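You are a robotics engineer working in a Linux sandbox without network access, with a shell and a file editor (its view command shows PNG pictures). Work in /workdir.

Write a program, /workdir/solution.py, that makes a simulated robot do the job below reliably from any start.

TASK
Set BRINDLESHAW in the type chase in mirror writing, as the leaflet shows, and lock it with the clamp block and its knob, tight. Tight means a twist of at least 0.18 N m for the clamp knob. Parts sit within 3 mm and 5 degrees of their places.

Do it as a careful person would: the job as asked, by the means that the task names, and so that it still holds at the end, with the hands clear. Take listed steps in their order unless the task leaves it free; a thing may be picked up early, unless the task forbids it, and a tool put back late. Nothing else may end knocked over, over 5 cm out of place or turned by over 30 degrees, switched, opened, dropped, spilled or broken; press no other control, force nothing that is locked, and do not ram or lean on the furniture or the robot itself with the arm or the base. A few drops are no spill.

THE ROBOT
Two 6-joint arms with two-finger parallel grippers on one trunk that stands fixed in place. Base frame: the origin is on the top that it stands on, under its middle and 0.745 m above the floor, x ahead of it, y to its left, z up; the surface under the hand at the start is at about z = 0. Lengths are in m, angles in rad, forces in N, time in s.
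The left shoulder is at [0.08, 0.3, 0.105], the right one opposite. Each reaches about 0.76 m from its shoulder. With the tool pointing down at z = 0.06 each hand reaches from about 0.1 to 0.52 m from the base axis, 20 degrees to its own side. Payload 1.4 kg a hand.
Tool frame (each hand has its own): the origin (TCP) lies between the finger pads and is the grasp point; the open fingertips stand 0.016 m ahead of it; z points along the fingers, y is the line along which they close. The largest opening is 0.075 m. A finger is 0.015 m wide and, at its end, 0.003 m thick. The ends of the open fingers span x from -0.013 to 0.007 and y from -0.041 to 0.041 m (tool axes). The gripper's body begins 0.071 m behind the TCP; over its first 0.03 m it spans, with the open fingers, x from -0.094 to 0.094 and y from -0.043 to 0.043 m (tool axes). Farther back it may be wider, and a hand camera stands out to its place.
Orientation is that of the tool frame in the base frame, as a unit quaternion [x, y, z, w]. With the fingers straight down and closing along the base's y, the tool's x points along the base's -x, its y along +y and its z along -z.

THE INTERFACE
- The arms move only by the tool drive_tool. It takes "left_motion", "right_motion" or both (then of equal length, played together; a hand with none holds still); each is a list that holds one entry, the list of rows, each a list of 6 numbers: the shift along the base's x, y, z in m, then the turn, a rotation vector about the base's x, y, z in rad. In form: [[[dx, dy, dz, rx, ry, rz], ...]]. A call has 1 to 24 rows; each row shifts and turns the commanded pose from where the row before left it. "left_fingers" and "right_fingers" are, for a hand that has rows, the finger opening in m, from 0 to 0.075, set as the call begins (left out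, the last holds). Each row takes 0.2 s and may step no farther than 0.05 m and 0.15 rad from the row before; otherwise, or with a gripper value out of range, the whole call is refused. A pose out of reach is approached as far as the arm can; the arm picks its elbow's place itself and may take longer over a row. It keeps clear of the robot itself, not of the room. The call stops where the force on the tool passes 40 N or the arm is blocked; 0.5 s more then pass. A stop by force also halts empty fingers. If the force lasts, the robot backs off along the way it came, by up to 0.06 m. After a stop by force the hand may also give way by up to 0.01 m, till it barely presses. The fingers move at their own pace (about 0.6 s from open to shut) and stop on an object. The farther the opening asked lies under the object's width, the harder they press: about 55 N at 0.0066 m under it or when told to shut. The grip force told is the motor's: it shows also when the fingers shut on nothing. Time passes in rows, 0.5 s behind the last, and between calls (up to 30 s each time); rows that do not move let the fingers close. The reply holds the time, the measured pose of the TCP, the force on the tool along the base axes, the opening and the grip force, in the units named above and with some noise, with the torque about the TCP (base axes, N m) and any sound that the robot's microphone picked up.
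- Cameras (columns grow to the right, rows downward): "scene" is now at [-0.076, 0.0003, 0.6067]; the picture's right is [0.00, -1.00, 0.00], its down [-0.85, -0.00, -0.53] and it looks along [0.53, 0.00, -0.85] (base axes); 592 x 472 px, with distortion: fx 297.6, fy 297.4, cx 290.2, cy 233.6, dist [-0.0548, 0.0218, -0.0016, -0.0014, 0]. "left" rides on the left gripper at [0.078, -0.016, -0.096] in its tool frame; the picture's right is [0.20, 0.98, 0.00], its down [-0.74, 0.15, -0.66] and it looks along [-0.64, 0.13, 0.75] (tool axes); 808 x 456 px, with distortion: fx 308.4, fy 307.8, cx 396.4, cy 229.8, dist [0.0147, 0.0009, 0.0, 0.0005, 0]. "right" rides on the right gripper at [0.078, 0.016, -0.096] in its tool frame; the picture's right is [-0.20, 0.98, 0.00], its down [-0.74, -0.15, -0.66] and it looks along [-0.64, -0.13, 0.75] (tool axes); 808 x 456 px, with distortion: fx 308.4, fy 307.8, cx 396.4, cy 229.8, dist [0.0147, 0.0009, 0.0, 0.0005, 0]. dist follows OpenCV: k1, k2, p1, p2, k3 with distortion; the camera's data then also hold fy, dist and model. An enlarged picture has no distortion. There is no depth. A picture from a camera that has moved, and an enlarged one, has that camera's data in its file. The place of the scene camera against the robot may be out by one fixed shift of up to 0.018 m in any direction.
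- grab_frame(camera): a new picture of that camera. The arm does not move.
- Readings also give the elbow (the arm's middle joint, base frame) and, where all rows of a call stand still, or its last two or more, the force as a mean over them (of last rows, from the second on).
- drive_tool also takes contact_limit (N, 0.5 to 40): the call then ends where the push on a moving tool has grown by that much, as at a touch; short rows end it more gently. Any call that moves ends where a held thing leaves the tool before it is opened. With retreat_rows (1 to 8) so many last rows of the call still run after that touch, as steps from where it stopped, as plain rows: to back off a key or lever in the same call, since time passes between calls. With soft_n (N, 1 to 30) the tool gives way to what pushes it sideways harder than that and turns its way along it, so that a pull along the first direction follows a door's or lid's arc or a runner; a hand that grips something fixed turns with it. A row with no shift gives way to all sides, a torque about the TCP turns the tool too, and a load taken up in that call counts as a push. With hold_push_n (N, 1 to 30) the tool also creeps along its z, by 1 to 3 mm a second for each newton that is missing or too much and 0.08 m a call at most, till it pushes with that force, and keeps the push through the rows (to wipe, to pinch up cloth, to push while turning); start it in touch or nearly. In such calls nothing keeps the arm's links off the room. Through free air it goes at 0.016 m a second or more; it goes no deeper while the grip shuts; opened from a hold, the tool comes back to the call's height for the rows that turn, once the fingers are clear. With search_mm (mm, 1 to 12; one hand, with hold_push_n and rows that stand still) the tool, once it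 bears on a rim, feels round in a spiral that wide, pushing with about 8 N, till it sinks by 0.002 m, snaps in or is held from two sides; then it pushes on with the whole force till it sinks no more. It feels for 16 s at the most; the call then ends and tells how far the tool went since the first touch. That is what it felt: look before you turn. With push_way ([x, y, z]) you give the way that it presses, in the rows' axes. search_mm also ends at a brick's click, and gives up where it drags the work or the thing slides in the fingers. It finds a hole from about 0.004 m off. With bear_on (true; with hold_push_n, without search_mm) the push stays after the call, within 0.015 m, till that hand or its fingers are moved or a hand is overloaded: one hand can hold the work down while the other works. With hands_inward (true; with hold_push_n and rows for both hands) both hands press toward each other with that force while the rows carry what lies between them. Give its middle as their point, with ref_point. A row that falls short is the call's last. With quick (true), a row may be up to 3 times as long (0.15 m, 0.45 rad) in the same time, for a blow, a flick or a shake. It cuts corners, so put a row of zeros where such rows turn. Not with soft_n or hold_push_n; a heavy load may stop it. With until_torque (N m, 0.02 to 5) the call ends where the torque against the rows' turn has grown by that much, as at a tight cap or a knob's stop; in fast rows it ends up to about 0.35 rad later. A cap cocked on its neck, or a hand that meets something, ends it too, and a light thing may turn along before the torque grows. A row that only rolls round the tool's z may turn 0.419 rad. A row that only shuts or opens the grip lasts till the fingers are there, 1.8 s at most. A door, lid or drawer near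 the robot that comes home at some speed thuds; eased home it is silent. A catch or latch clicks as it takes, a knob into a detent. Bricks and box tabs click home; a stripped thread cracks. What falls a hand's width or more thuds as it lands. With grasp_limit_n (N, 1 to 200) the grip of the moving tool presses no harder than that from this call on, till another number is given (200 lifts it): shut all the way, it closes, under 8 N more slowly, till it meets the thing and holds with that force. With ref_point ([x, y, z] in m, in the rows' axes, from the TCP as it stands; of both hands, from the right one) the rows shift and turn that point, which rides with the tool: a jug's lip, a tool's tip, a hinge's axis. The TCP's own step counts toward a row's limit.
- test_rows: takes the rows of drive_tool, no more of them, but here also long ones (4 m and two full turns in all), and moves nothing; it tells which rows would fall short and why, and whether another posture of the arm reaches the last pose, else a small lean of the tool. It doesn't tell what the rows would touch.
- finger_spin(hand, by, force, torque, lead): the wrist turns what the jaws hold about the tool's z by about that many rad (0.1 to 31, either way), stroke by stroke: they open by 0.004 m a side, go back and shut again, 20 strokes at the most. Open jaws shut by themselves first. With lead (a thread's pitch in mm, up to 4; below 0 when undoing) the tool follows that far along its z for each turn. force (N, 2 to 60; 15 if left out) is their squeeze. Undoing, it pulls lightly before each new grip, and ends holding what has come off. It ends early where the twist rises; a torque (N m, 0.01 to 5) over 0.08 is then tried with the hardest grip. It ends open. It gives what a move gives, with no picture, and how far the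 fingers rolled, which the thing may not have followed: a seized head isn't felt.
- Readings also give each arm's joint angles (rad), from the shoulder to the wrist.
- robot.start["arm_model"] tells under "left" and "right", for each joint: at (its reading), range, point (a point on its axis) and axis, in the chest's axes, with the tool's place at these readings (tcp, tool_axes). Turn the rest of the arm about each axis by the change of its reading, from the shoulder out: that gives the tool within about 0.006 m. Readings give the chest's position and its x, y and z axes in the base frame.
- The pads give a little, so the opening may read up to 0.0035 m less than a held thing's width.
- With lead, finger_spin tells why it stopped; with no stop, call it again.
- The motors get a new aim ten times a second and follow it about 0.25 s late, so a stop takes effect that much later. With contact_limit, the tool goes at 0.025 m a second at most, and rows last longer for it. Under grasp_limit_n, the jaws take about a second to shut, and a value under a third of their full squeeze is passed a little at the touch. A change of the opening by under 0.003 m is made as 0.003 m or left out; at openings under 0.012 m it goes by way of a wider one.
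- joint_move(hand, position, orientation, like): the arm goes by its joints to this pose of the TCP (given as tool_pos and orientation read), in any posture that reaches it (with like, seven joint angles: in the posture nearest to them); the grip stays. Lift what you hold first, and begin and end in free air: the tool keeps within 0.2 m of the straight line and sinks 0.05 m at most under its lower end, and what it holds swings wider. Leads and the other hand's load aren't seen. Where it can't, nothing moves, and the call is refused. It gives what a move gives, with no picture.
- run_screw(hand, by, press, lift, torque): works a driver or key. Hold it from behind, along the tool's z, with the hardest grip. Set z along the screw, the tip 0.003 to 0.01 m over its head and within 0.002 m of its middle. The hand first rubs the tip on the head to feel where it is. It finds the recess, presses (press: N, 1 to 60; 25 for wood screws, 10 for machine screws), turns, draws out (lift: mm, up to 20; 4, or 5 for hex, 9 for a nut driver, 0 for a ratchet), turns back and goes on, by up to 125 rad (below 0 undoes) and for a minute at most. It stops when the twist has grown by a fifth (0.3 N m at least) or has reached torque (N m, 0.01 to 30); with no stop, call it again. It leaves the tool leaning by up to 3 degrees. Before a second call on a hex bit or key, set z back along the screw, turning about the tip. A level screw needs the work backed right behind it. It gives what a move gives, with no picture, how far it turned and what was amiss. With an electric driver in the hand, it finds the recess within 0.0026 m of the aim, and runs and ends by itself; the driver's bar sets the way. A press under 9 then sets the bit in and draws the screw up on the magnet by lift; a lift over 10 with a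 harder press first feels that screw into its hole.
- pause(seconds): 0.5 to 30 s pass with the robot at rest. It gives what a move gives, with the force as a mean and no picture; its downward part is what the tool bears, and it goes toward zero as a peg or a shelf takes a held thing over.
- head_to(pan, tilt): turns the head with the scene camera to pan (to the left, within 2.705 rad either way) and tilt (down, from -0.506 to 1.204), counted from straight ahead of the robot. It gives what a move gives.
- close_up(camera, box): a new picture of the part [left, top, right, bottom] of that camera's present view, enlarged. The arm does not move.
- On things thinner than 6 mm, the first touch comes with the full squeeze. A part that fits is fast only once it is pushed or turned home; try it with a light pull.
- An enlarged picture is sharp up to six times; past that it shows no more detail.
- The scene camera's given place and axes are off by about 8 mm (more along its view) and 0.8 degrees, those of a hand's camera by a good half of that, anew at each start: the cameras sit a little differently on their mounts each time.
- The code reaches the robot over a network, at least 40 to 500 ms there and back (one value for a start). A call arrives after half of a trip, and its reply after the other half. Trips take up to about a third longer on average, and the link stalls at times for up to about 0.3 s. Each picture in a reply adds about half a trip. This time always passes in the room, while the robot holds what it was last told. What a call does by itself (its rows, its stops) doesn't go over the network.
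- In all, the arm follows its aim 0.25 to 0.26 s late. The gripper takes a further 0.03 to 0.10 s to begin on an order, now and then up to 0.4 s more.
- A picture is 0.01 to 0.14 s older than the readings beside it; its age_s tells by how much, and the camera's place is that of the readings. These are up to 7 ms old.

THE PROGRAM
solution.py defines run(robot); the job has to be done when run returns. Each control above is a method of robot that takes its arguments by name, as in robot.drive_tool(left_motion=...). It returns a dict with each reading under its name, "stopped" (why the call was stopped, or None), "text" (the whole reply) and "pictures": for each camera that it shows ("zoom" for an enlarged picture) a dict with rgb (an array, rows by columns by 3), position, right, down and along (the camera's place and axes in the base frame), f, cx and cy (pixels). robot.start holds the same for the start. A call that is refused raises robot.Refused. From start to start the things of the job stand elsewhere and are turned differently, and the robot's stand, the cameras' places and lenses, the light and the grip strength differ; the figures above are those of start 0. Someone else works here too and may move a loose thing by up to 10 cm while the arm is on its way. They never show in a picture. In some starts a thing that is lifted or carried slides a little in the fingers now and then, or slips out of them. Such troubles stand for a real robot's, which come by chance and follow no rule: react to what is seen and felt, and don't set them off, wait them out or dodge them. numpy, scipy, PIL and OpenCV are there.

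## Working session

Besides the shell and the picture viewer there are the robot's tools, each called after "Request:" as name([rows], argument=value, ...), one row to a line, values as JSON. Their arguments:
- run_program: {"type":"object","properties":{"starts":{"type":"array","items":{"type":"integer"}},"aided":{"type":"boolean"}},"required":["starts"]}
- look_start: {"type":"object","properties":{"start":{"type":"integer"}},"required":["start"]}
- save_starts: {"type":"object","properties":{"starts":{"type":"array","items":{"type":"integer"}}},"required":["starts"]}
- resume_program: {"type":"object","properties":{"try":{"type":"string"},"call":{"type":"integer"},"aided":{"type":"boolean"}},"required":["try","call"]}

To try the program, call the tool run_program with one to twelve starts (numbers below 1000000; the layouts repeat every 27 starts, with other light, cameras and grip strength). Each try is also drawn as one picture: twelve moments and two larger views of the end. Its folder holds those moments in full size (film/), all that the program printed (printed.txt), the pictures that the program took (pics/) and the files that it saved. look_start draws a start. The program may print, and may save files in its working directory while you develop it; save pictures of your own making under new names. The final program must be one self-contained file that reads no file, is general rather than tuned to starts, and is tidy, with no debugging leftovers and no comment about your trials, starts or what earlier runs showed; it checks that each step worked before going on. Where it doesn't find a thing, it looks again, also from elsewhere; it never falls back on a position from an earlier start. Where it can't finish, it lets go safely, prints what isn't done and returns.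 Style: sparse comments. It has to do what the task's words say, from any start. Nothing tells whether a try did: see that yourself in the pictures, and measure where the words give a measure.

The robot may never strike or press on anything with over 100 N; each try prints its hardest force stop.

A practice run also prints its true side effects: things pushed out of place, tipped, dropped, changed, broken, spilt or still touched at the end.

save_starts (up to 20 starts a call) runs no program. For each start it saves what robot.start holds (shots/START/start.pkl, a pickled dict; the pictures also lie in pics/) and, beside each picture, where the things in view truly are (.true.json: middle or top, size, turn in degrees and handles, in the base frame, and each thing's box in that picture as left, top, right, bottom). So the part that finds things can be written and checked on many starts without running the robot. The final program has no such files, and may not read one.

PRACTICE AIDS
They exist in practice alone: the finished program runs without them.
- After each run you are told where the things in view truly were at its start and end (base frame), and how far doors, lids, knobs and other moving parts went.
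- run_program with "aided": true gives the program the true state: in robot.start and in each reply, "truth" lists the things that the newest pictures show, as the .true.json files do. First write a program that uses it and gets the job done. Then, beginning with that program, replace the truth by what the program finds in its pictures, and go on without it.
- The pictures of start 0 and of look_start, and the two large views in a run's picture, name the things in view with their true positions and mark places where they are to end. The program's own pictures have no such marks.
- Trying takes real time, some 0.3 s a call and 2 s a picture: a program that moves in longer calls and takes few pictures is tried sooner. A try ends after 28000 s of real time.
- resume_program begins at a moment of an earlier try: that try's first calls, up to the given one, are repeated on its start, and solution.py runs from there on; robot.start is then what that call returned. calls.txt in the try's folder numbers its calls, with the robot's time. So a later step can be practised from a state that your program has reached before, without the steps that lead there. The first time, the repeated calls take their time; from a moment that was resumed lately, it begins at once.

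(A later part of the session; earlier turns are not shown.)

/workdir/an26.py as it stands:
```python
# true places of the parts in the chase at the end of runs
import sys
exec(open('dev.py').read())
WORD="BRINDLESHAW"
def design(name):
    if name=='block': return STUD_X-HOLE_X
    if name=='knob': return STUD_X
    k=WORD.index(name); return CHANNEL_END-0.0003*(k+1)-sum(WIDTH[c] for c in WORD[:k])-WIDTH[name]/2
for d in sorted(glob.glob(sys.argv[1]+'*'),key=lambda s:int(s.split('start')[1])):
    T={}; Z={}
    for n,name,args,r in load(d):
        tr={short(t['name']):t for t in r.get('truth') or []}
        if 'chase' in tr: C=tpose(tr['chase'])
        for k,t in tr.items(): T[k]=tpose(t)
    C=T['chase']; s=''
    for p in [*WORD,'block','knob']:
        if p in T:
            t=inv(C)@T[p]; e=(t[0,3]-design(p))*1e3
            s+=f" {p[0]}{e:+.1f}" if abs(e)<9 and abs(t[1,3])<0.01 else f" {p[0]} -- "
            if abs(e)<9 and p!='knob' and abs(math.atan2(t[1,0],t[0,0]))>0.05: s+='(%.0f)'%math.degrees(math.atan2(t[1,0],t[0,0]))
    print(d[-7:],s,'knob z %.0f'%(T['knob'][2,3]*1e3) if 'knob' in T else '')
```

Request:
run_program(starts=[263,264,265,266,267,268,269,270,271,272,273,288], aided=true)

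```text
start 263: the program ran to its end; ended at 1165 s after 792 calls; force stops 0; side effects: none; picture: runs/048_start263/film.png
truly, at the start (base frame, m): type chase middle [0.286, -0.1, 0.02], turned -2.0 degrees; letter b type middle [0.256, -0.369, 0.016], turned -85.0 degrees; letter r type middle [0.282, 0.149, 0.016], turned -105.0 degrees; letter i type middle [0.249, 0.235, 0.016], turned -105.0 degrees; letter n type middle [0.252, -0.319, 0.016], turned -85.0 degrees; letter d type middle [0.306, -0.314, 0.016], turned -85.0 degrees; letter l type middle [0.31, -0.364, 0.016], turned -85.0 degrees; letter e type middle [0.321, 0.294, 0.016], turned -105.0 degrees; letter s type middle [0.302, -0.264, 0.016], turned -85.0 degrees; letter h type middle [0.295, 0.197, 0.016], turned -105.0 degrees; letter a type middle [0.262, 0.283, 0.016], turned -105.0 degrees; letter w type middle [0.237, 0.187, 0.016], turned -105.0 degrees; clamp block middle [0.2, 0.0, 0.011], turned -100.0 degrees; clamp knob middle [0.084, 0.131, 0.009], turned 57.0 degrees; letter t type middle [0.308, 0.245, 0.016], turned -105.0 degrees; right type tray middle [0.281, -0.341, 0.006], turned -85.0 degrees
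truly, at the end (base frame, m): type chase middle [0.286, -0.1, 0.02], turned -2.0 degrees; letter b type middle [0.391, -0.104, 0.024], turned -2.0 degrees; letter r type middle [0.377, -0.104, 0.024], turned -2.0 degrees; letter i type middle [0.365, -0.103, 0.024], turned -1.0 degrees; letter n type middle [0.352, -0.102, 0.024], turned -1.0 degrees; letter d type middle [0.337, -0.102, 0.024], turned -1.0 degrees; letter l type middle [0.323, -0.101, 0.024], turned -1.0 degrees; letter e type middle [0.31, -0.101, 0.024], turned -1.0 degrees; letter s type middle [0.296, -0.1, 0.024], turned -1.0 degrees; letter h type middle [0.281, -0.1, 0.024], turned -1.0 degrees; letter a type middle [0.265, -0.099, 0.024], turned -1.0 degrees; letter w type middle [0.244, -0.098, 0.024], turned -2.0 degrees; clamp block middle [0.203, -0.096, 0.022], turned -2.0 degrees; clamp knob middle [0.189, -0.096, 0.042], turned 128.0 degrees; letter c type middle [0.314, -0.414, 0.016], turned -85.0 degrees; right type tray middle [0.281, -0.341, 0.006], turned -85.0 degrees
BRINDLESHAW is set and the knob is tight.
real seconds 1095 cpu 64 calls 792 troubles at []

start 264: the program ran to its end; ended at 1551 s after 985 calls; force stops 0; side effects: none; picture: runs/048_start264/film.png
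truly, at the start (base frame, m): type chase middle [0.171, -0.145, 0.02], turned -14.0 degrees; letter b type middle [0.29, -0.398, 0.016], turned -79.0 degrees; letter r type middle [0.225, 0.138, 0.016], turned -92.0 degrees; letter i type middle [0.174, 0.214, 0.016], turned -92.0 degrees; letter n type middle [0.281, -0.348, 0.016], turned -79.0 degrees; letter d type middle [0.334, -0.339, 0.016], turned -79.0 degrees; letter l type middle [0.343, -0.388, 0.016], turned -79.0 degrees; letter e type middle [0.23, 0.288, 0.016], turned -92.0 degrees; letter s type middle [0.325, -0.289, 0.016], turned -79.0 degrees; letter h type middle [0.227, 0.188, 0.016], turned -92.0 degrees; letter a type middle [0.175, 0.264, 0.016], turned -92.0 degrees; letter w type middle [0.172, 0.164, 0.016], turned -92.0 degrees; clamp block middle [0.409, 0.186, 0.011], turned -177.0 degrees; clamp knob middle [0.441, 0.12, 0.009], turned 161.0 degrees; right type tray middle [0.312, -0.368, 0.006], turned -79.0 degrees; letter c type middle [0.352, -0.437, 0.016], turned -79.0 degrees
truly, at the end (base frame, m): type chase middle [0.171, -0.145, 0.02], turned -14.0 degrees; letter b type middle [0.274, -0.17, 0.024], turned -14.0 degrees; letter r type middle [0.26, -0.167, 0.024], turned -14.0 degrees; letter i type middle [0.249, -0.164, 0.024], turned -14.0 degrees; letter n type middle [0.236, -0.161, 0.024], turned -14.0 degrees; letter d type middle [0.221, -0.157, 0.024], turned -15.0 degrees; letter l type middle [0.207, -0.154, 0.024], turned -15.0 degrees; letter e type middle [0.195, -0.151, 0.024], turned -15.0 degrees; letter s type middle [0.182, -0.147, 0.024], turned -15.0 degrees; letter h type middle [0.167, -0.144, 0.024], turned -15.0 degrees; letter a type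 middle [0.152, -0.14, 0.024], turned -15.0 degrees; letter w type middle [0.133, -0.136, 0.024], turned -14.0 degrees; clamp block middle [0.092, -0.125, 0.022], turned -14.0 degrees; clamp knob middle [0.077, -0.122, 0.042], turned 70.0 degrees; right type tray middle [0.312, -0.368, 0.006], turned -79.0 degrees; letter c type middle [0.352, -0.437, 0.016], turned -79.0 degrees
BRINDLESHAW is set and the knob is tight.
real seconds 1396 cpu 105 calls 985 troubles at [126, 186, 202]

start 265: the program ran to its end; ended at 966 s after 655 calls; force stops 0; side effects: none; picture: runs/048_start265/film.png
truly, at the start (base frame, m): type chase middle [0.199, -0.008, 0.02], turned -175.0 degrees; letter b type middle [0.264, -0.258, 0.016], turned -98.0 degrees; letter r type middle [0.298, 0.134, 0.016], turned -95.0 degrees; letter i type middle [0.25, 0.213, 0.016], turned -95.0 degrees; letter n type middle [0.271, -0.209, 0.016], turned -98.0 degrees; letter d type middle [0.325, -0.217, 0.016], turned -98.0 degrees; letter l type middle [0.318, -0.266, 0.016], turned -98.0 degrees; letter e type middle [0.311, 0.283, 0.016], turned -95.0 degrees; letter s type middle [0.332, -0.167, 0.016], turned -98.0 degrees; letter h type middle [0.302, 0.183, 0.016], turned -95.0 degrees; letter a type middle [0.255, 0.263, 0.016], turned -95.0 degrees; letter w type middle [0.246, 0.163, 0.016], turned -95.0 degrees; clamp block middle [0.079, 0.14, 0.011], turned -128.0 degrees; clamp knob middle [0.124, -0.123, 0.009], turned -72.0 degrees; letter c type middle [0.31, -0.316, 0.016], turned -98.0 degrees; letter t type middle [0.306, 0.233, 0.016], turned -95.0 degrees
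truly, at the end (base frame, m): type chase middle [0.199, -0.008, 0.02], turned -175.0 degrees; letter b type middle [0.093, -0.017, 0.024], turned -175.0 degrees; letter r type middle [0.107, -0.016, 0.024], turned -175.0 degrees; letter i type middle [0.119, -0.015, 0.024], turned -175.0 degrees; letter n type middle [0.132, -0.014, 0.024], turned -175.0 degrees; letter d type middle [0.147, -0.012, 0.024], turned -175.0 degrees; letter l type middle [0.161, -0.011, 0.024], turned -175.0 degrees; letter e type middle [0.174, -0.01, 0.024], turned -175.0 degrees; letter s type middle [0.188, -0.009, 0.024], turned -175.0 degrees; letter h type middle [0.202, -0.008, 0.024], turned -175.0 degrees; letter a type middle [0.219, -0.007, 0.024], turned -175.0 degrees; letter w type middle [0.238, -0.005, 0.024], turned -175.0 degrees; clamp block middle [0.28, -0.001, 0.022], turned -176.0 degrees; clamp knob middle [0.295, 0.0, 0.042], turned -18.0 degrees; letter c type middle [0.31, -0.316, 0.016], turned -98.0 degrees; letter t type middle [0.306, 0.233, 0.016], turned -95.0 degrees
BRINDLESHAW is set and the knob is tight.
real seconds 900 cpu 61 calls 655 troubles at [72]

start 266: the program ran to its end; ended at 1412 s after 889 calls; force stops 0; side effects: none; picture: runs/048_start266/film.png
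truly, at the start (base frame, m): type chase middle [0.156, 0.017, 0.02], turned -98.0 degrees; letter r type middle [0.359, 0.261, 0.016], turned -67.0 degrees; letter i type middle [0.28, 0.309, 0.016], turned -67.0 degrees; letter n type middle [0.168, -0.307, 0.016], turned -90.0 degrees; letter d type middle [0.222, -0.307, 0.016], turned -90.0 degrees; letter l type middle [0.222, -0.357, 0.016], turned -90.0 degrees; letter e type middle [0.301, 0.399, 0.016], turned -67.0 degrees; letter s type middle [0.222, -0.257, 0.016], turned -90.0 degrees; letter h type middle [0.34, 0.307, 0.016], turned -67.0 degrees; letter a type middle [0.261, 0.355, 0.016], turned -67.0 degrees; letter w type middle [0.3, 0.263, 0.016], turned -67.0 degrees; clamp block middle [0.4, 0.041, 0.011], turned -68.0 degrees; clamp knob middle [0.29, -0.024, 0.009], turned -10.0 degrees; letter t type middle [0.32, 0.353, 0.016], turned -67.0 degrees; left type tray middle [0.305, 0.319, 0.006], turned -67.0 degrees; right type tray middle [0.195, -0.332, 0.006], turned -90.0 degrees
truly, at the end (base frame, m): type chase middle [0.156, 0.017, 0.02], turned -98.0 degrees; letter b type middle [0.142, -0.087, 0.024], turned -98.0 degrees; letter r type middle [0.144, -0.073, 0.024], turned -98.0 degrees; letter i type middle [0.145, -0.061, 0.024], turned -98.0 degrees; letter n type middle [0.147, -0.049, 0.024], turned -98.0 degrees; letter d type middle [0.149, -0.032, 0.024], turned -98.0 degrees; letter l type middle [0.152, -0.018, 0.024], turned -98.0 degrees; letter e type middle [0.153, -0.005, 0.024], turned -98.0 degrees; letter s type middle [0.155, 0.008, 0.024], turned -98.0 degrees; letter h type middle [0.157, 0.023, 0.024], turned -98.0 degrees; letter a type middle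 [0.159, 0.039, 0.024], turned -98.0 degrees; letter w type middle [0.162, 0.058, 0.024], turned -98.0 degrees; clamp block middle [0.168, 0.098, 0.022], turned -98.0 degrees; clamp knob middle [0.17, 0.113, 0.042], turned 117.0 degrees; letter c type middle [0.223, -0.407, 0.016], turned -90.0 degrees; right type tray middle [0.195, -0.332, 0.006], turned -90.0 degrees
BRINDLESHAW is set and the knob is tight.
real seconds 1218 cpu 83 calls 889 troubles at [355, 361, 366]

start 267: the program ran to its end; ended at 1550 s after 1025 calls; force stops 0; side effects: none; picture: runs/048_start267/film.png
truly, at the start (base frame, m): type chase middle [0.165, 0.016, 0.02], turned -85.0 degrees; letter b type middle [0.253, -0.275, 0.016], turned -119.0 degrees; letter r type middle [0.374, 0.219, 0.016], turned -87.0 degrees; letter i type middle [0.316, 0.292, 0.016], turned -87.0 degrees; letter n type middle [0.277, -0.232, 0.016], turned -119.0 degrees; letter d type middle [0.324, -0.258, 0.016], turned -119.0 degrees; letter l type middle [0.3, -0.302, 0.016], turned -119.0 degrees; letter e type middle [0.367, 0.369, 0.016], turned -87.0 degrees; letter s type middle [0.348, -0.214, 0.016], turned -119.0 degrees; letter h type middle [0.372, 0.269, 0.016], turned -87.0 degrees; letter a type middle [0.314, 0.342, 0.016], turned -87.0 degrees; letter w type middle [0.319, 0.242, 0.016], turned -87.0 degrees; clamp block middle [0.334, -0.047, 0.011], turned -80.0 degrees; clamp knob middle [0.367, 0.046, 0.009], turned -41.0 degrees; letter t type middle [0.369, 0.319, 0.016], turned -87.0 degrees; left type tray middle [0.343, 0.293, 0.006], turned -87.0 degrees
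truly, at the end (base frame, m): type chase middle [0.165, 0.016, 0.02], turned -85.0 degrees; letter b type middle [0.175, -0.089, 0.024], turned -85.0 degrees; letter r type middle [0.174, -0.075, 0.024], turned -85.0 degrees; letter i type middle [0.195, -0.057, 0.034], turned -119.0 degrees; letter n type middle [0.277, -0.232, 0.016], turned -119.0 degrees; letter d type middle [0.324, -0.258, 0.016], turned -119.0 degrees; letter l type middle [0.3, -0.302, 0.016], turned -119.0 degrees; letter e type middle [0.367, 0.369, 0.016], turned -87.0 degrees; letter s type middle [0.348, -0.214, 0.016], turned -119.0 degrees; letter h type middle [0.372, 0.269, 0.016], turned -87.0 degrees; letter a type middle [0.314, 0.342, 0.016], turned -87.0 degrees; letter w type middle [0.319, 0.242, 0.016], turned -87.0 degrees; clamp block middle [0.334, -0.047, 0.011], turned -80.0 degrees; clamp knob middle [0.367, 0.046, 0.009], turned -41.0 degrees; letter c type middle [0.276, -0.345, 0.016], turned -119.0 degrees; right type tray middle [0.288, -0.267, 0.006], turned -119.0 degrees
Not done: I, N, D, L, E, S, H, A, W, block, knob (not found: I).
real seconds 1773 cpu 739 calls 1025 troubles at [91, 108, 119, 143, 150, 155, 206, 220, 239, 253, 261, 455, 623, 819, 1016]

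start 268: the program ran to its end; ended at 1670 s after 887 calls; force stops 0; side effects: none; picture: runs/048_start268/film.png
truly, at the start (base frame, m): type chase middle [0.12, 0.045, 0.02], turned 80.0 degrees; letter b type middle [0.204, -0.448, 0.016], turned -71.0 degrees; letter r type middle [0.29, -0.001, 0.016], turned -90.0 degrees; letter i type middle [0.236, 0.074, 0.016], turned -90.0 degrees; letter n type middle [0.188, -0.401, 0.016], turned -71.0 degrees; letter d type middle [0.238, -0.383, 0.016], turned -71.0 degrees; letter l type middle [0.255, -0.43, 0.016], turned -71.0 degrees; letter e type middle [0.29, 0.149, 0.016], turned -90.0 degrees; letter s type middle [0.222, -0.336, 0.016], turned -71.0 degrees; letter h type middle [0.29, 0.049, 0.016], turned -90.0 degrees; letter a type middle [0.236, 0.124, 0.016], turned -90.0 degrees; letter w type middle [0.236, 0.024, 0.016], turned -90.0 degrees; clamp block middle [0.358, -0.339, 0.011], turned 101.0 degrees; clamp knob middle [0.397, -0.069, 0.009], turned 75.0 degrees; letter c type middle [0.272, -0.477, 0.016], turned -71.0 degrees; right type tray middle [0.221, -0.416, 0.006], turned -71.0 degrees
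truly, at the end (base frame, m): type chase middle [0.12, 0.044, 0.02], turned 80.0 degrees; letter b type middle [0.138, 0.149, 0.024], turned 80.0 degrees; letter r type middle [0.136, 0.135, 0.024], turned 80.0 degrees; letter i type middle [0.133, 0.123, 0.024], turned 80.0 degrees; letter n type middle [0.132, 0.11, 0.024], turned 80.0 degrees; letter d type middle [0.129, 0.095, 0.024], turned 80.0 degrees; letter l type middle [0.126, 0.081, 0.024], turned 80.0 degrees; letter e type middle [0.124, 0.067, 0.024], turned 80.0 degrees; letter s type middle [0.122, 0.054, 0.024], turned 80.0 degrees; letter h type middle [0.119, 0.039, 0.024], turned 80.0 degrees; letter a type middle [0.116, 0.023, 0.024], turned 81.0 degrees; letter w type middle [0.113, 0.004, 0.024], turned 81.0 degrees; clamp block middle [0.106, -0.037, 0.022], turned 80.0 degrees; clamp knob middle [0.103, -0.051, 0.042], turned 132.0 degrees; right type tray middle [0.221, -0.416, 0.006], turned -71.0 degrees; letter c type middle [0.272, -0.477, 0.016], turned -71.0 degrees
BRINDLESHAW is set and the knob is tight.
real seconds 1374 cpu 71 calls 887 troubles at [530]

start 269: the program ran to its end; ended at 1685 s after 856 calls; force stops 0; side effects: none; picture: runs/048_start269/film.png
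truly, at the start (base frame, m): type chase middle [0.117, -0.126, 0.02], turned -12.0 degrees; letter b type middle [0.238, -0.556, 0.016], turned -62.0 degrees; letter r type middle [0.191, 0.051, 0.016], turned -97.0 degrees; letter i type middle [0.147, 0.132, 0.016], turned -97.0 degrees; letter n type middle [0.214, -0.512, 0.016], turned -62.0 degrees; letter l type middle [0.286, -0.53, 0.016], turned -62.0 degrees; letter e type middle [0.21, 0.2, 0.016], turned -97.0 degrees; letter h type middle [0.198, 0.1, 0.016], turned -97.0 degrees; letter a type middle [0.153, 0.182, 0.016], turned -97.0 degrees; letter w type middle [0.141, 0.082, 0.016], turned -97.0 degrees; clamp block middle [0.268, -0.261, 0.011], turned 52.0 degrees; clamp knob middle [0.386, -0.145, 0.009], turned -9.0 degrees; leaflet middle [0.591, -0.216, 0.133], turned -91.0 degrees; letter t type middle [0.204, 0.15, 0.016], turned -97.0 degrees; right type tray middle [0.25, -0.521, 0.006], turned -62.0 degrees; left type tray middle [0.174, 0.129, 0.006], turned -97.0 degrees
truly, at the end (base frame, m): type chase middle [0.117, -0.126, 0.02], turned -12.0 degrees; letter b type middle [0.22, -0.149, 0.024], turned -13.0 degrees; letter r type middle [0.206, -0.145, 0.024], turned -13.0 degrees; letter i type middle [0.194, -0.143, 0.024], turned -13.0 degrees; letter n type middle [0.181, -0.14, 0.024], turned -13.0 degrees; letter d type middle [0.166, -0.137, 0.024], turned -13.0 degrees; letter l type middle [0.152, -0.134, 0.024], turned -13.0 degrees; letter e type middle [0.14, -0.131, 0.024], turned -13.0 degrees; letter s type middle [0.126, -0.128, 0.024], turned -13.0 degrees; letter h type middle [0.112, -0.125, 0.024], turned -13.0 degrees; letter a type middle [0.096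, -0.121, 0.024], turned -13.0 degrees; letter w type middle [0.077, -0.117, 0.024], turned -12.0 degrees; clamp block middle [0.037, -0.108, 0.022], turned -13.0 degrees; clamp knob middle [0.022, -0.105, 0.042], turned -90.0 degrees; right type tray middle [0.25, -0.521, 0.006], turned -62.0 degrees; letter c type middle [0.309, -0.574, 0.016], turned -62.0 degrees
BRINDLESHAW is set and the knob is tight.
real seconds 1293 cpu 63 calls 856 troubles at [284]

start 270: the program ran to its end; ended at 1337 s after 871 calls; force stops 0; side effects: none; picture: runs/048_start270/film.png
truly, at the start (base frame, m): type chase middle [0.193, 0.12, 0.02], turned -75.0 degrees; letter b type middle [0.209, -0.255, 0.016], turned -101.0 degrees; letter r type middle [0.389, 0.195, 0.016], turned -91.0 degrees; letter i type middle [0.336, 0.271, 0.016], turned -91.0 degrees; letter n type middle [0.219, -0.206, 0.016], turned -101.0 degrees; letter d type middle [0.272, -0.217, 0.016], turned -101.0 degrees; letter l type middle [0.262, -0.266, 0.016], turned -101.0 degrees; letter e type middle [0.391, 0.345, 0.016], turned -91.0 degrees; letter s type middle [0.282, -0.168, 0.016], turned -101.0 degrees; letter h type middle [0.39, 0.245, 0.016], turned -91.0 degrees; letter a type middle [0.337, 0.321, 0.016], turned -91.0 degrees; letter w type middle [0.336, 0.221, 0.016], turned -91.0 degrees; clamp block middle [0.419, -0.031, 0.011], turned 20.0 degrees; clamp knob middle [0.241, -0.074, 0.009], turned 82.0 degrees; letter t type middle [0.391, 0.295, 0.016], turned -91.0 degrees; left type tray middle [0.363, 0.27, 0.006], turned -91.0 degrees
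truly, at the end (base frame, m): type chase middle [0.193, 0.12, 0.02], turned -75.0 degrees; letter b type middle [0.22, 0.018, 0.024], turned -75.0 degrees; letter r type middle [0.217, 0.032, 0.024], turned -75.0 degrees; letter i type middle [0.213, 0.043, 0.024], turned -75.0 degrees; letter n type middle [0.211, 0.056, 0.024], turned -75.0 degrees; letter d type middle [0.206, 0.071, 0.024], turned -75.0 degrees; letter l type middle [0.203, 0.084, 0.024], turned -75.0 degrees; letter e type middle [0.2, 0.097, 0.024], turned -75.0 degrees; letter s type middle [0.196, 0.11, 0.024], turned -75.0 degrees; letter h type middle [0.193, 0.124, 0.024], turned -75.0 degrees; letter a type middle [0.188, 0.14, 0.024], turned -75.0 degrees; letter w type middle [0.184, 0.159, 0.024], turned -75.0 degrees; clamp block middle [0.173, 0.199, 0.022], turned -75.0 degrees; clamp knob middle [0.169, 0.214, 0.042], turned -76.0 degrees; letter c type middle [0.252, -0.315, 0.016], turned -101.0 degrees; right type tray middle [0.24, -0.236, 0.006], turned -101.0 degrees
BRINDLESHAW is set and the knob is tight.
real seconds 1207 cpu 66 calls 871 troubles at []

start 271: the program ran to its end; ended at 1165 s after 790 calls; force stops 0; side effects: none; picture: runs/048_start271/film.png
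truly, at the start (base frame, m): type chase middle [0.231, -0.091, 0.02], turned 1.0 degrees; letter b type middle [0.206, -0.336, 0.016], turned -99.0 degrees; letter r type middle [0.361, 0.171, 0.016], turned -70.0 degrees; letter i type middle [0.285, 0.223, 0.016], turned -70.0 degrees; letter n type middle [0.214, -0.287, 0.016], turned -99.0 degrees; letter d type middle [0.267, -0.295, 0.016], turned -99.0 degrees; letter l type middle [0.26, -0.344, 0.016], turned -99.0 degrees; letter e type middle [0.31, 0.312, 0.016], turned -70.0 degrees; letter s type middle [0.275, -0.246, 0.016], turned -99.0 degrees; letter h type middle [0.344, 0.218, 0.016], turned -70.0 degrees; letter a type middle [0.268, 0.27, 0.016], turned -70.0 degrees; letter w type middle [0.302, 0.176, 0.016], turned -70.0 degrees; clamp block middle [0.132, 0.071, 0.011], turned 114.0 degrees; clamp knob middle [0.317, 0.02, 0.009], turned -156.0 degrees; letter t type middle [0.327, 0.265, 0.016], turned -70.0 degrees; left type tray middle [0.31, 0.232, 0.006], turned -70.0 degrees
truly, at the end (base frame, m): type chase middle [0.231, -0.091, 0.02], turned 1.0 degrees; letter b type middle [0.336, -0.089, 0.024], turned 2.0 degrees; letter r type middle [0.322, -0.089, 0.024], turned 2.0 degrees; letter i type middle [0.31, -0.089, 0.024], turned 1.0 degrees; letter n type middle [0.297, -0.089, 0.024], turned 1.0 degrees; letter d type middle [0.282, -0.09, 0.024], turned 1.0 degrees; letter l type middle [0.268, -0.09, 0.024], turned 1.0 degrees; letter e type middle [0.255, -0.091, 0.024], turned 1.0 degrees; letter s type middle [0.241, -0.091, 0.024], turned 1.0 degrees; letter h type middle [0.226, -0.091, 0.024], turned 1.0 degrees; letter a type middle [0.21, -0.092, 0.024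], turned 1.0 degrees; letter w type middle [0.191, -0.092, 0.024], turned 1.0 degrees; clamp block middle [0.15, -0.093, 0.022], turned 1.0 degrees; clamp knob middle [0.134, -0.093, 0.042], turned 67.0 degrees; letter c type middle [0.252, -0.394, 0.016], turned -99.0 degrees; right type tray middle [0.237, -0.316, 0.006], turned -99.0 degrees
BRINDLESHAW is set and the knob is tight.
real seconds 1079 cpu 63 calls 790 troubles at [77]

start 272: the program ran to its end; ended at 1434 s after 836 calls; force stops 0; side effects: none; picture: runs/048_start272/film.png
truly, at the start (base frame, m): type chase middle [0.326, -0.223, 0.02], turned 61.0 degrees; letter b type middle [0.146, -0.568, 0.016], turned -51.0 degrees; letter r type middle [0.356, -0.018, 0.016], turned -86.0 degrees; letter i type middle [0.297, 0.054, 0.016], turned -86.0 degrees; letter n type middle [0.115, -0.529, 0.016], turned -51.0 degrees; letter d type middle [0.157, -0.495, 0.016], turned -51.0 degrees; letter l type middle [0.188, -0.534, 0.016], turned -51.0 degrees; letter e type middle [0.346, 0.132, 0.016], turned -86.0 degrees; letter s type middle [0.126, -0.456, 0.016], turned -51.0 degrees; letter h type middle [0.352, 0.032, 0.016], turned -86.0 degrees; letter a type middle [0.294, 0.104, 0.016], turned -86.0 degrees; letter w type middle [0.3, 0.004, 0.016], turned -86.0 degrees; clamp block middle [0.139, -0.247, 0.011], turned 60.0 degrees; clamp knob middle [0.326, -0.439, 0.009], turned 116.0 degrees; leaflet middle [0.569, -0.267, 0.133], turned -98.0 degrees; letter t type middle [0.349, 0.082, 0.016], turned -86.0 degrees
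truly, at the end (base frame, m): type chase middle [0.326, -0.223, 0.02], turned 61.0 degrees; letter b type middle [0.377, -0.131, 0.024], turned 61.0 degrees; letter r type middle [0.37, -0.143, 0.024], turned 61.0 degrees; letter i type middle [0.364, -0.153, 0.024], turned 61.0 degrees; letter n type middle [0.359, -0.165, 0.024], turned 61.0 degrees; letter d type middle [0.35, -0.179, 0.024], turned 61.0 degrees; letter l type middle [0.344, -0.191, 0.024], turned 61.0 degrees; letter e type middle [0.337, -0.202, 0.024], turned 61.0 degrees; letter s type middle [0.331, -0.215, 0.024], turned 61.0 degrees; letter h type middle [0.324, -0.228, 0.024], turned 61.0 degrees; letter a type middle [0.316, -0.242, 0.024], turned 60.0 degrees; letter w type middle [0.307, -0.26, 0.024], turned 61.0 degrees; clamp block middle [0.287, -0.295, 0.022], turned 61.0 degrees; clamp knob middle [0.28, -0.308, 0.042], turned 96.0 degrees; right type tray middle [0.152, -0.532, 0.006], turned -51.0 degrees; letter c type middle [0.22, -0.574, 0.016], turned -51.0 degrees
BRINDLESHAW is set and the knob is tight.
real seconds 1210 cpu 72 calls 836 troubles at []

start 273: the program ran to its end; ended at 1309 s after 712 calls; force stops 0; side effects: none; picture: runs/048_start273/film.png
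truly, at the start (base frame, m): type chase middle [0.226, -0.002, 0.02], turned 34.0 degrees; letter b type middle [0.263, -0.308, 0.016], turned -82.0 degrees; letter r type middle [0.408, 0.223, 0.016], turned -91.0 degrees; letter i type middle [0.355, 0.299, 0.016], turned -91.0 degrees; letter n type middle [0.256, -0.259, 0.016], turned -82.0 degrees; letter d type middle [0.31, -0.251, 0.016], turned -82.0 degrees; letter l type middle [0.317, -0.301, 0.016], turned -82.0 degrees; letter e type middle [0.411, 0.373, 0.016], turned -91.0 degrees; letter s type middle [0.303, -0.202, 0.016], turned -82.0 degrees; letter h type middle [0.409, 0.273, 0.016], turned -91.0 degrees; letter a type middle [0.356, 0.349, 0.016], turned -91.0 degrees; letter w type middle [0.355, 0.249, 0.016], turned -91.0 degrees; clamp block middle [0.413, -0.1, 0.011], turned -58.0 degrees; clamp knob middle [-0.005, -0.146, 0.009], turned 95.0 degrees; letter t type middle [0.41, 0.323, 0.016], turned -91.0 degrees; left type tray middle [0.382, 0.299, 0.006], turned -91.0 degrees
truly, at the end (base frame, m): type chase middle [0.226, -0.002, 0.02], turned 34.0 degrees; letter b type middle [0.313, 0.057, 0.024], turned 34.0 degrees; letter r type middle [0.302, 0.049, 0.024], turned 34.0 degrees; letter i type middle [0.292, 0.043, 0.024], turned 34.0 degrees; letter n type middle [0.281, 0.036, 0.024], turned 34.0 degrees; letter d type middle [0.268, 0.027, 0.024], turned 34.0 degrees; letter l type middle [0.257, 0.019, 0.024], turned 34.0 degrees; letter e type middle [0.246, 0.012, 0.024], turned 34.0 degrees; letter s type middle [0.234, 0.004, 0.024], turned 34.0 degrees; letter h type middle [0.222, -0.004, 0.024], turned 34.0 degrees; letter a type middle [0.209, -0.013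, 0.024], turned 34.0 degrees; letter w type middle [0.193, -0.024, 0.024], turned 34.0 degrees; clamp block middle [0.158, -0.047, 0.022], turned 33.0 degrees; clamp knob middle [0.145, -0.056, 0.042], turned -34.0 degrees; letter c type middle [0.324, -0.35, 0.016], turned -82.0 degrees; right type tray middle [0.287, -0.28, 0.006], turned -82.0 degrees
BRINDLESHAW is set and the knob is tight.
real seconds 1151 cpu 62 calls 712 troubles at []

start 288: the program ran to its end; ended at 973 s after 609 calls; force stops 0; side effects: none; picture: runs/048_start288/film.png
truly, at the start (base frame, m): type chase middle [0.245, -0.218, 0.02], turned 124.0 degrees; letter b type middle [0.202, 0.132, 0.016], turned 79.0 degrees; letter r type middle [0.06, -0.459, 0.016], turned 94.0 degrees; letter i type middle [0.119, -0.53, 0.016], turned 94.0 degrees; letter n type middle [0.192, 0.083, 0.016], turned 79.0 degrees; letter d type middle [0.139, 0.094, 0.016], turned 79.0 degrees; letter l type middle [0.149, 0.143, 0.016], turned 79.0 degrees; letter e type middle [0.07, -0.608, 0.016], turned 94.0 degrees; letter s type middle [0.129, 0.045, 0.016], turned 79.0 degrees; letter h type middle [0.064, -0.508, 0.016], turned 94.0 degrees; letter a type middle [0.122, -0.58, 0.016], turned 94.0 degrees; letter w type middle [0.116, -0.48, 0.016], turned 94.0 degrees; clamp knob middle [0.06, -0.094, 0.009], turned -91.0 degrees; letter c type middle [0.159, 0.192, 0.016], turned 79.0 degrees; right type tray middle [0.17, 0.113, 0.006], turned 79.0 degrees; left type tray middle [0.092, -0.532, 0.006], turned 94.0 degrees
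truly, at the end (base frame, m): type chase middle [0.244, -0.218, 0.02], turned 124.0 degrees; letter b type middle [0.185, -0.131, 0.024], turned 124.0 degrees; letter r type middle [0.193, -0.142, 0.024], turned 124.0 degrees; letter i type middle [0.2, -0.152, 0.024], turned -56.0 degrees; letter n type middle [0.206, -0.163, 0.024], turned 124.0 degrees; letter d type middle [0.215, -0.176, 0.024], turned 124.0 degrees; letter l type middle [0.223, -0.187, 0.024], turned 124.0 degrees; letter e type middle [0.23, -0.198, 0.024], turned 124.0 degrees; letter s type middle [0.238, -0.209, 0.024], turned 124.0 degrees; letter h type middle [0.247, -0.221, 0.024], turned -56.0 degrees; letter a type middle [0.256, -0.235, 0.024], turned 124.0 degrees; letter w type middle [0.267, -0.251, 0.024], turned 124.0 degrees; clamp block middle [0.29, -0.285, 0.022], turned 124.0 degrees; clamp knob middle [0.299, -0.298, 0.042], turned -81.0 degrees; left type tray middle [0.092, -0.532, 0.006], turned 94.0 degrees; letter t type middle [0.067, -0.558, 0.016], turned 94.0 degrees
BRINDLESHAW is set and the knob is tight.
real seconds 880 cpu 53 calls 609 troubles at [79]
```

```bash
cd /workdir; grep -E "TROUBLE|LIMIT|OVERRULED" runs/048_start*/notes.txt | cut -c10-150; python3 an26.py runs/048_; grep -B3 -E "WRONG" runs/048_start288/notes.txt | head -24 | cut -c1-120
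```

```text
start264/notes.txt:126 TROUBLE Stopped('stopped in row 6 (right hand): the held thing left the tool; the commanded pose is now the measured o
start264/notes.txt:186 TROUBLE Stopped('stopped in row 6 (right hand): the held thing left the tool; the commanded pose is now the measured o
start264/notes.txt:202 TROUBLE Trouble('R3 is not where it was')
start265/notes.txt:72 TROUBLE Stopped('stopped in row 5 (right hand): the held thing left the tool; the commanded pose is now the measured on
start266/notes.txt:355 LIMIT [  243.9  -598.2  2377.0  1359.2  1586.9 -1179.7] 0.011396445227079466
start266/notes.txt:355 TROUBLE Stopped('out of reach')
start266/notes.txt:361 LIMIT [  575.8  -515.0  2500.9  1255.5  1722.3 -1014.4] 0.0081145187795788
start266/notes.txt:361 TROUBLE Stopped('out of reach')
start266/notes.txt:366 TROUBLE Stopped('the arm did not follow')
start267/notes.txt:91 TROUBLE Trouble('R lies elsewhere')
start267/notes.txt:108 TROUBLE Trouble('chase is not where it was')
start267/notes.txt:119 TROUBLE Trouble('chase is not where it was')
start267/notes.txt:143 TROUBLE Trouble('R lies elsewhere')
start267/notes.txt:150 TROUBLE Trouble('R is not under the hand')
start267/notes.txt:155 TROUBLE Trouble('R lies elsewhere')
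start267/notes.txt:206 TROUBLE Trouble('chase is not where it was')
start267/notes.txt:220 TROUBLE Trouble('chase is not where it was')
start267/notes.txt:239 TROUBLE Trouble('I is not where it was')
start267/notes.txt:253 TROUBLE Trouble('I lies elsewhere')
start267/notes.txt:257 OVERRULED I
start267/notes.txt:261 TROUBLE Trouble('I is not where it was')
start267/notes.txt:455 TROUBLE NotFound('not found: I')
start267/notes.txt:623 TROUBLE Trouble('I1 is not where it was')
start267/notes.txt:819 TROUBLE NotFound('not found: I')
start267/notes.txt:1016 TROUBLE NotFound('not found: I')
start268/notes.txt:530 TROUBLE Stopped('stopped in row 6 (left hand): the held thing left the tool; the commanded pose is now the measured on
start269/notes.txt:284 TROUBLE Trouble('L cannot be set from here')
start271/notes.txt:77 TROUBLE Trouble('B is not where it was')
start288/notes.txt:79 TROUBLE Trouble('chase is not where it was')
tart263  B-1.2 R-0.8 I-0.6 N-0.6 D+0.3 L+0.5 E+0.8 S+0.8 H+0.7 A+1.2 W-0.3 b-0.6 k+0.4 knob z 33
tart264  B-0.3 R-0.2 I+0.7 N+0.3 D+0.6 L+0.6 E+1.5 S+1.9 H+1.6 A+2.6 W+2.7 b+1.0 k+0.7 knob z 33
tart265  B+0.1 R+0.4 I+0.7 N+0.6 D+1.4 L+1.6 E+1.9 S+1.8 H+2.7 A+2.2 W+2.7 b+1.1 k+1.2 knob z 33
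tart266  B-1.3 R-1.1 I-0.8 N-0.0 D-1.3 L-1.3 E-1.0 S-0.2 H-0.4 A+0.0 W+0.3 b+0.6 k+0.5 knob z 33
tart267  B-0.8 R-0.5 I -- (-34) N --  D --  L --  E --  S --  H --  A --  W --  b --  k --  knob z 0
tart268  B+0.3 R+0.5 I+0.4 N+0.5 D+1.0 L+1.0 E+0.1 S+1.0 H+0.6 A+0.9 W+1.2 b+0.2 k+1.0 knob z 33
tart269  B-0.7 R-0.9 I-0.8 N-1.1 D-0.6 L-0.6 E+0.3 S-0.0 H+0.6 A+0.6 W+0.8 b+0.5 k+0.2 knob z 33
tart270  B-0.8 R-0.7 I-0.1 N-0.1 D-0.1 L+0.9 E+0.8 S+1.2 H+1.8 A+1.6 W+1.8 b+1.0 k+0.5 knob z 33
tart271  B-1.3 R-0.9 I-0.6 N-0.6 D+0.2 L+0.5 E+0.8 S+0.8 H+0.7 A+1.2 W+1.8 b+1.4 k+0.5 knob z 33
tart272  B-1.1 R-0.6 I+0.0 N+0.1 D-0.7 L+0.2 E+0.5 S+0.2 H+0.3 A+0.8 W+0.2 b+0.6 k+0.9 knob z 33
tart273  B-1.2 R-0.4 I+0.3 N+0.2 D+0.3 L+1.0 E+1.2 S+0.8 H+1.2 A+2.0 W+2.1 b+0.9 k+0.2 knob z 33
tart288  B-1.2 R-0.4 I-0.3(-180) N+0.2 D+0.3 L+1.0 E+1.2 S+1.6 H+1.5(-180) A+1.4 W+1.6 b+1.2 k+0.4 knob z 33
9 NEW A
9    truth A [  3.5 -16.5  -0.1  -0.0] 
9 NEW H
9    truth H [  3.4 -14.6  -0.0 180.0] WRONG
9 NEW I
9    truth I [  3.5 -16.1  -0.0 179.8] WRONG
--
39    truth W [ 0.5  5.2 -0.0 -0.5] 
39    truth T [-3.2  6.9 -0.1 -0.5] 
39    truth A [-3.5  5.1 -0.2 -0.8] 
39    truth I [ -2.0   4.1  -0.2 179.4] WRONG
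39    truth H [ -1.6   5.9  -0.0 179.4] WRONG
--
148 direct I right 1.21 [0.0 2.9 0.0]
148 route right 0 26 [np.float64(0.104), np.float64(0.066)]
151 verify right I 0.87 0.92 89 [ 0.3 -0.2  1.0 -0.6 -0.6 -3.4]
151    truth I [ -4.3   2.1  -0.2 179.8] WRONG
152 settle [ 0.2 -1.2  1.4] [-0.7 -0.0  5.1 -3.0  0.7  1.1]
153 settle [ 0.0 -0.2  1.0] [-2.9  0.8  3.2 -3.7 -3.4  0.8]
154 follow I 0.87 0.91 88 [ 0.4  0.5  1.2 -0.8 -0.2  0.1]
154    truth I [ -4.2   1.6  -0.1 179.8] WRONG
--
183 follow chase 0.87 0.97 304 [ 1.0  1.3 -0.6  0.2 -0.4 -0.1]
183    truth chase [ 1.2 -3.5 -0.3  0.1] 
```

```bash
cd /workdir; awk '$1>=84 && $1<=262' runs/048_start267/notes.txt | grep -vE "settle|verify|route|follow chase|truth chase" | cut -c1-150 | head -130
```

```text
87 follow B 0.92 0.91 74 [-0.2 -0.0  1.2 -0.1  0.2 -0.2]
87    truth B [ 4.1 -6.6  0.7 -1.9] 
87 misjudged -0.2
87 SET B [ 0.4 -0.4  0.2  0.0  0.1  0.5]
87 direct R left 0.6 [0.0 2.8 0.0]
91 MOVED 56 R
91    truth R [-13.9  30.7   0.0  -0.8] 
91 TROUBLE Trouble('R lies elsewhere')
93 direct R left 0.9 [0.0 2.8 0.0]
95    truth R [-12.6  31.2   0.0  -0.6] 
98 follow R 0.82 0.78 107 [ 1.6 -0.5  0.2 -0.0 -0.2 -0.3]
98    truth R [-12.2  31.1   0.1  -0.7] 
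100 follow R 0.82 0.77 107 [ 0.1  0.2  0.1  0.1 -0.1  0.0]
100    truth R [-12.2  31.1   0.1  -0.7] 
101 at grasp [ 0.2  0.6 -0.8 -0.1  0.0 -0.1] [ 1.1  1.0 -1.8  1.7  1.3  2.1]
102 gripped 0.02 57.5
104 held R 1 0.81 63 [ 1.0  0.3 -0.4  0.4 -0.0 -0.3]
104 grip low, front 11.6 1.8
107 SIDES ONLY 0.33
108 TROUBLE Trouble('chase is not where it was')
115 NEW chase
115 grip low, front 11.6 1.8
118 SIDES ONLY 0.22
119 TROUBLE Trouble('chase is not where it was')
126 NEW chase
129 held R 1 0.79 63 [-0.3  0.0  0.2 -0.1 -0.2 -0.1]
135    truth R [-27.0  38.7   0.2  -1.1] 
135 direct R right 0.01 [3.1 0.0 0.0]
140 follow R 0.02 0.03 114 [-9.0  5.9  0.2 -0.0  0.2  0.2]
143 MOVED 70 R
143    truth R [ 5.6 -7.5 -0.1 -2.2] 
143 TROUBLE Trouble('R lies elsewhere')
145 direct R right 0.67 [3.1 0.0 0.3]
147    truth R [ 5.4 -6.4 -0.0 -2.3] 
150 follow R 0.01 0.01 116 [-0.6  1.1  0.1  0.1  0.1  0.0]
150 TROUBLE Trouble('R is not under the hand')
153 direct R right 1.05 [3.1 0.0 0.3]
155 MOVED 695 R
155    truth R [ 4.6 -4.3  0.0 -1.8] 
155 TROUBLE Trouble('R lies elsewhere')
159    truth R [ 4.4 -4.6  0.1 -1.8] 
161 follow R 0.73 0.79 116 [ 1.1 -0.8  1.3 -0.4  0.1  0.2]
161    truth R [ 4.7 -4.8  0.1 -1.8] 
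163 follow R 0.72 0.78 116 [ 0.3 -0.0  0.4 -0.1  0.2  0.0]
163    truth R [ 5.0 -4.8  0.1 -1.8] 
164 at grasp [-0.1  0.7 -0.8 -0.0  0.3 -0.0] [ 0.9 -0.9 -1.8  0.7  3.0  0.0]
165 gripped 0.02 57.1
167 held R 1 0.84 97 [ 0.5 -0.0 -0.4  0.1  0.4  0.5]
167 grip low, front 12.0 2.3
171 held R 1 0.76 97 [ 0.1 -0.2 -0.1 -0.4 -0.3  0.3]
171 grip low, front 12.1 2.2
174 held R 1 0.76 96 [ 0.0 -0.0  0.1 -0.3 -0.0  0.2]
174 IN CHASE [-7.0  0.1 14.9] [ 0.8 -0.6  1.2]
175 slide 6.3 1.0 [-0.7  0.9] [0.9 0.5 0.8]
176 slide 0.5 1.8 [0.4 0.7] [-0.4  3.9  0.8]
179 held R 1 0.67 68 [-0.4 -0.1  1.5  0.2  1.8 -0.7]
179 IN CHASE [-1.4 -0.9  1.9] [-0.9 -0.2  0.2]
179 slide 1.6 1.8 [-0.9  1.9] [-0.9 -0.2  0.2]
180 slide 0.3 2.6 [-0.4  1.8] [-0.9 -2.8  0.7]
183 held R 1 0.75 71 [-0.9  0.1  0.4  0.3  2.4  0.1]
183 IN CHASE [-0.8 -0.4  2.4] [-1.0 -2.6 -0.2]
183 slide 1.0 2.6 [-0.4  2.4] [-1.0 -2.6 -0.2]
189 follow R 0.97 0.97 81 [1.3 1.0 0.8 0.1 0.2 0.1]
189    truth R [ 4.1 -3.8  0.5 -1.8] 
189 misjudged 0.7
189 SET R [ 0.5  0.2  0.4 -0.1  0.0 -0.2]
189 direct I left 0.6 [0.0 2.8 0.0]
193 MOVED 53 W
193    truth W [-2.8 32.0 -0.0 -1.6] 
193 MOVED 51 I
193    truth I [-2.4 33.2 -0.1 -1.8] 
196 follow I 0.81 0.8 92 [-1.5 -1.1  0.9 -0.5 -0.4  0.0]
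196    truth I [-3.2 35.0 -0.0 -1.5] 
198 follow I 0.82 0.81 92 [-0.4 -0.1  0.0 -0.1 -0.1 -0.1]
198    truth I [-3.3 35.1 -0.0 -1.5] 
199 at grasp [ 0.7 -0.4  0.7  0.2 -0.0  0.0] [ 0.5 -0.9 -3.7  3.6  0.3  0.1]
200 gripped 0.02 57.5
202 held I 1 0.59 54 [ 0.4  0.5 -0.7  0.4 -0.2  0.7]
202 held I 3 0.61 52 [-0.1  0.3 -0.3 -0.0 -0.5  0.1]
202 held I 6 0.58 53 [ 0.5  0.5 -0.8  0.4 -0.1  0.7]
202 grip low, front 11.4 1.3
205 SIDES ONLY 0.24
206 TROUBLE Trouble('chase is not where it was')
216 NEW chase
216 grip low, front 11.4 1.3
219 SIDES ONLY 0.31
220 TROUBLE Trouble('chase is not where it was')
227 NEW chase
230 held I 1 0.78 54 [-0.3 -0.0  0.1 -0.1 -0.1 -0.4]
236 follow I 0.14 0.14 92 [-4.3  6.1 -4.8 -0.6  0.4 -1.4]
239 TROUBLE Trouble('I is not where it was')
247 FALLEN left I 0.33 50 [ 344.5 -308.4   11.0] [   0.9   -1.1 -120.9]
248 FALLEN left I 0.81 50 [239.8 -57.3  24.5] [  -0.3   -2.1 -119.5]
248 NEW I
248    truth I [-25.6  32.8 -21.3  -2.4] 
248 direct I right 0.0 [3.1 0.0 0.0]
253 MOVED 353 I
253    truth I [ 7.1 -0.3  0.3 -1.9] 
253 TROUBLE Trouble('I lies elsewhere')
255 direct I right 0.1 [ 3.1 -0.0 -0.3]
257 MOVED 101400 T
257    truth T [ 371.4 -196.0   18.4  145.7] WRONG
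257 OVERRULED I
261 TROUBLE Trouble('I is not where it was')
```

```bash
cd /workdir; awk '$1<=128' runs/048_start267/notes.txt | grep -vE "settle|route|NEW|slide|held|grip|IN CHASE" | sed -E 's/verify (\w+) (\w+) (\S+) \S+ [0-9]+/v \1 \2 \3/' | grep -vE "^[0-9]+ v (scene|left|right) [A-Z] " | cut -c1-100 | awk '{k=$1" "$2; if ($2=="truth" && length($3)==1) {printf "%s%s ", (p==$1?"":"\n"$1" "), $3 $4 $5 "," $6; p=$1} else {printf "\n%s", $0; p=""}}' | cut -c1-170 | head -120
```

```text
1 lens 0.95684259597248 [ 1.5  1.8 -2.1  0.2  0.6  0.0]
2 lens 0.9357553383591701 [-1.6  2.7  5.4 -0.2  0.7 -0.3]
5 v scene card 0.88 [ 8.6  2.9 -7.8 -3.1  0.9  1.8]
6 contrast -0.73
6 v scene chase 0.81 [ -2.3 -10.6 -17.3  -0.1   1.3 179.7]
6    truth chase [17.0 -0.4 -0.1  0.6] 
7 contrast -1.76
7 v scene block 0.76 [ -2.1  -0.2   0.5  -0.2  -0.6 175.4]
7    truth block [14.2  0.1  0.0  0.2] 
8 v scene knob 0.82 [ 3.5  0.1 -2.1  0.0  0.3  3.9]
8    truth knob [12.5 -4.7 -0.1 44.9] 
9 E[9.2,6.7 T[11.06.2,0.0 I[11.87.0,-0.0 W[12.06.7,-0.0 R[11.57.2,0.0 A[9.9,6.7 H[10.66.4,0.0 
10 S[9.7,15.6 D[10.415.6,-0.0 N[10.615.2,-0.0 L[10.815.5,-0.0 B[12.015.8,0.0 
13 v scene card 0.82 [-1.3 10.2  3.6 -0.1  0.0 -0.9]
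18 v scene card 0.71 [-2.4 -2.0 -1.6  0.6  0.5 -0.8]
21 reset aim True [ 0.5  0.4 -0.2 -0.2 -0.0  0.5]
23 reset aim True [-0.6 -0.0  0.0 -0.0 -2.0 -0.6]
26 v left knob 0.18 [-16.8  26.8 -18.8  -2.1   1.1   1.2]
27 v left knob 0.22 [ 10.4 -22.1  11.2   1.9   0.8   7.0]
28 E[5.6,17.1 
32 C[12.21.0,-0.0 
35 contrast -0.03
36 C[11.8-9.3,-0.0 S[14.50.6,-0.1 N[12.1-4.7,0.0 L[14.1-5.9,-0.1 B[13.2-6.2,0.1 
40 contrast -0.61
40 v right chase 0.79 [   0.1   -1.6    2.8    0.3   -0.2 -178.3]
40    truth chase [ 3.0 -3.6  0.1 -1.4] 
41 contrast -1.5
41 v right block 0.82 [  -0.7   -1.2    1.5    0.2   -0.1 -178.8]
41    truth block [ 8.8 -6.3  0.3 -1.4] 
42 v right knob 0.87 [ 2.1  4.7 -1.8 -0.2  0.2  2.0]
42    truth knob [ 5.8 -7.0 -0.3 43.0] 
43 D[14.2-3.5,-0.1 L[14.5-4.9,-0.3 B[13.6-5.1,0.0 N[12.5-3.9,0.1 S[13.9-0.8,-0.2 C[15.5-6.3,0.1 
48 v scene card 0.74 [ 4.8  3.0 -7.2 -0.3 -0.2 -0.7]
49 contrast -0.78
49 v scene chase 0.8 [  0.7   1.2   6.6  -0.3   0.2 177.9]
49    truth chase [ 4.7 -2.9  0.2 -1.3] 
53 v scene card 0.75 [-2.7 -9.2 12.6 -0.8  0.8  1.9]
54 contrast -0.67
54 v scene chase 0.82 [  1.2  -1.7  -2.7  -0.1  -0.1 177.7]
54    truth chase [ 4.6 -3.0  0.1 -1.3] 
58 v scene card 0.8 [-4.6  9.9  0.4 -0.0  0.0  0.0]
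59 contrast -0.83
59 v scene chase 0.86 [ -1.6  -2.9  -0.9   0.0  -0.1 177.8]
59    truth chase [ 4.6 -3.0  0.1 -1.3] 
60 direct B right 0.01 [3.1 0.0 0.0]
62 B[13.8-5.3,0.1 L[14.4-4.5,-0.6 
65 follow B 0.86 0.84 116 [ 0.8 -0.7  0.9 -0.4 -0.1  0.2]
65 B[14.0-5.4,0.4 
66 at grasp [-0.0  1.0  0.7 -0.3 -0.0 -0.2] [-0.1  0.5 -1.4  0.0  1.9 -1.5]
72 follow chase 0.78 0.69 335 [-1.8  1.5  1.6 -0.1  0.2 -0.2]
72    truth chase [ 4.0 -3.0  0.1 -1.4] 
76 follow chase 0.77 0.71 298 [-0.1 -0.4  0.6 -0.2  0.1 -0.0]
76    truth chase [ 4.1 -3.0  0.2 -1.3] 
81 follow chase 0.79 0.75 197 [ 0.4  0.7  0.2 -0.3 -0.1 -0.3]
81    truth chase [ 3.9 -2.8  0.2 -1.4] 
87 follow chase 0.76 0.63 684 [-0.8  1.2  0.8  0.1  0.1 -0.3]
87    truth chase [ 3.8 -2.8  0.2 -1.4] 
87 follow B 0.92 0.91 74 [-0.2 -0.0  1.2 -0.1  0.2 -0.2]
87 B[4.1,-6.6 
87 misjudged -0.2
87 SET B [ 0.4 -0.4  0.2  0.0  0.1  0.5]
87 direct R left 0.6 [0.0 2.8 0.0]
91 MOVED 56 R
91 R[-13.930.7,0.0 
91 TROUBLE Trouble('R lies elsewhere')
93 direct R left 0.9 [0.0 2.8 0.0]
95 R[-12.631.2,0.0 
98 follow R 0.82 0.78 107 [ 1.6 -0.5  0.2 -0.0 -0.2 -0.3]
98 R[-12.231.1,0.1 
100 follow R 0.82 0.77 107 [ 0.1  0.2  0.1  0.1 -0.1  0.0]
100 R[-12.231.1,0.1 
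101 at grasp [ 0.2  0.6 -0.8 -0.1  0.0 -0.1] [ 1.1  1.0 -1.8  1.7  1.3  2.1]
107 follow chase 0.27 0.31 270 [ 8.5 13.8  1.9  0.4 -0.8  1.1]
107 SIDES ONLY 0.33
108 TROUBLE Trouble('chase is not where it was')
115 v scene chase 0.71 [ 4.3  7.1  0.1 -0.1  0.1  1.5]
115    truth chase [ 4.2 -2.0  0.0 -1.5] 
118 follow chase 0.2 0.11 249 [-1.5  3.5  1.0  0.1 -0.4  1.5]
118 SIDES ONLY 0.22
119 TROUBLE Trouble('chase is not where it was')
126 v scene chase 0.71 [ 4.6  7.3 -0.2 -0.1  0.1  1.5]
126    truth chase [ 4.7 -1.5 -0.0 -1.5] 
```

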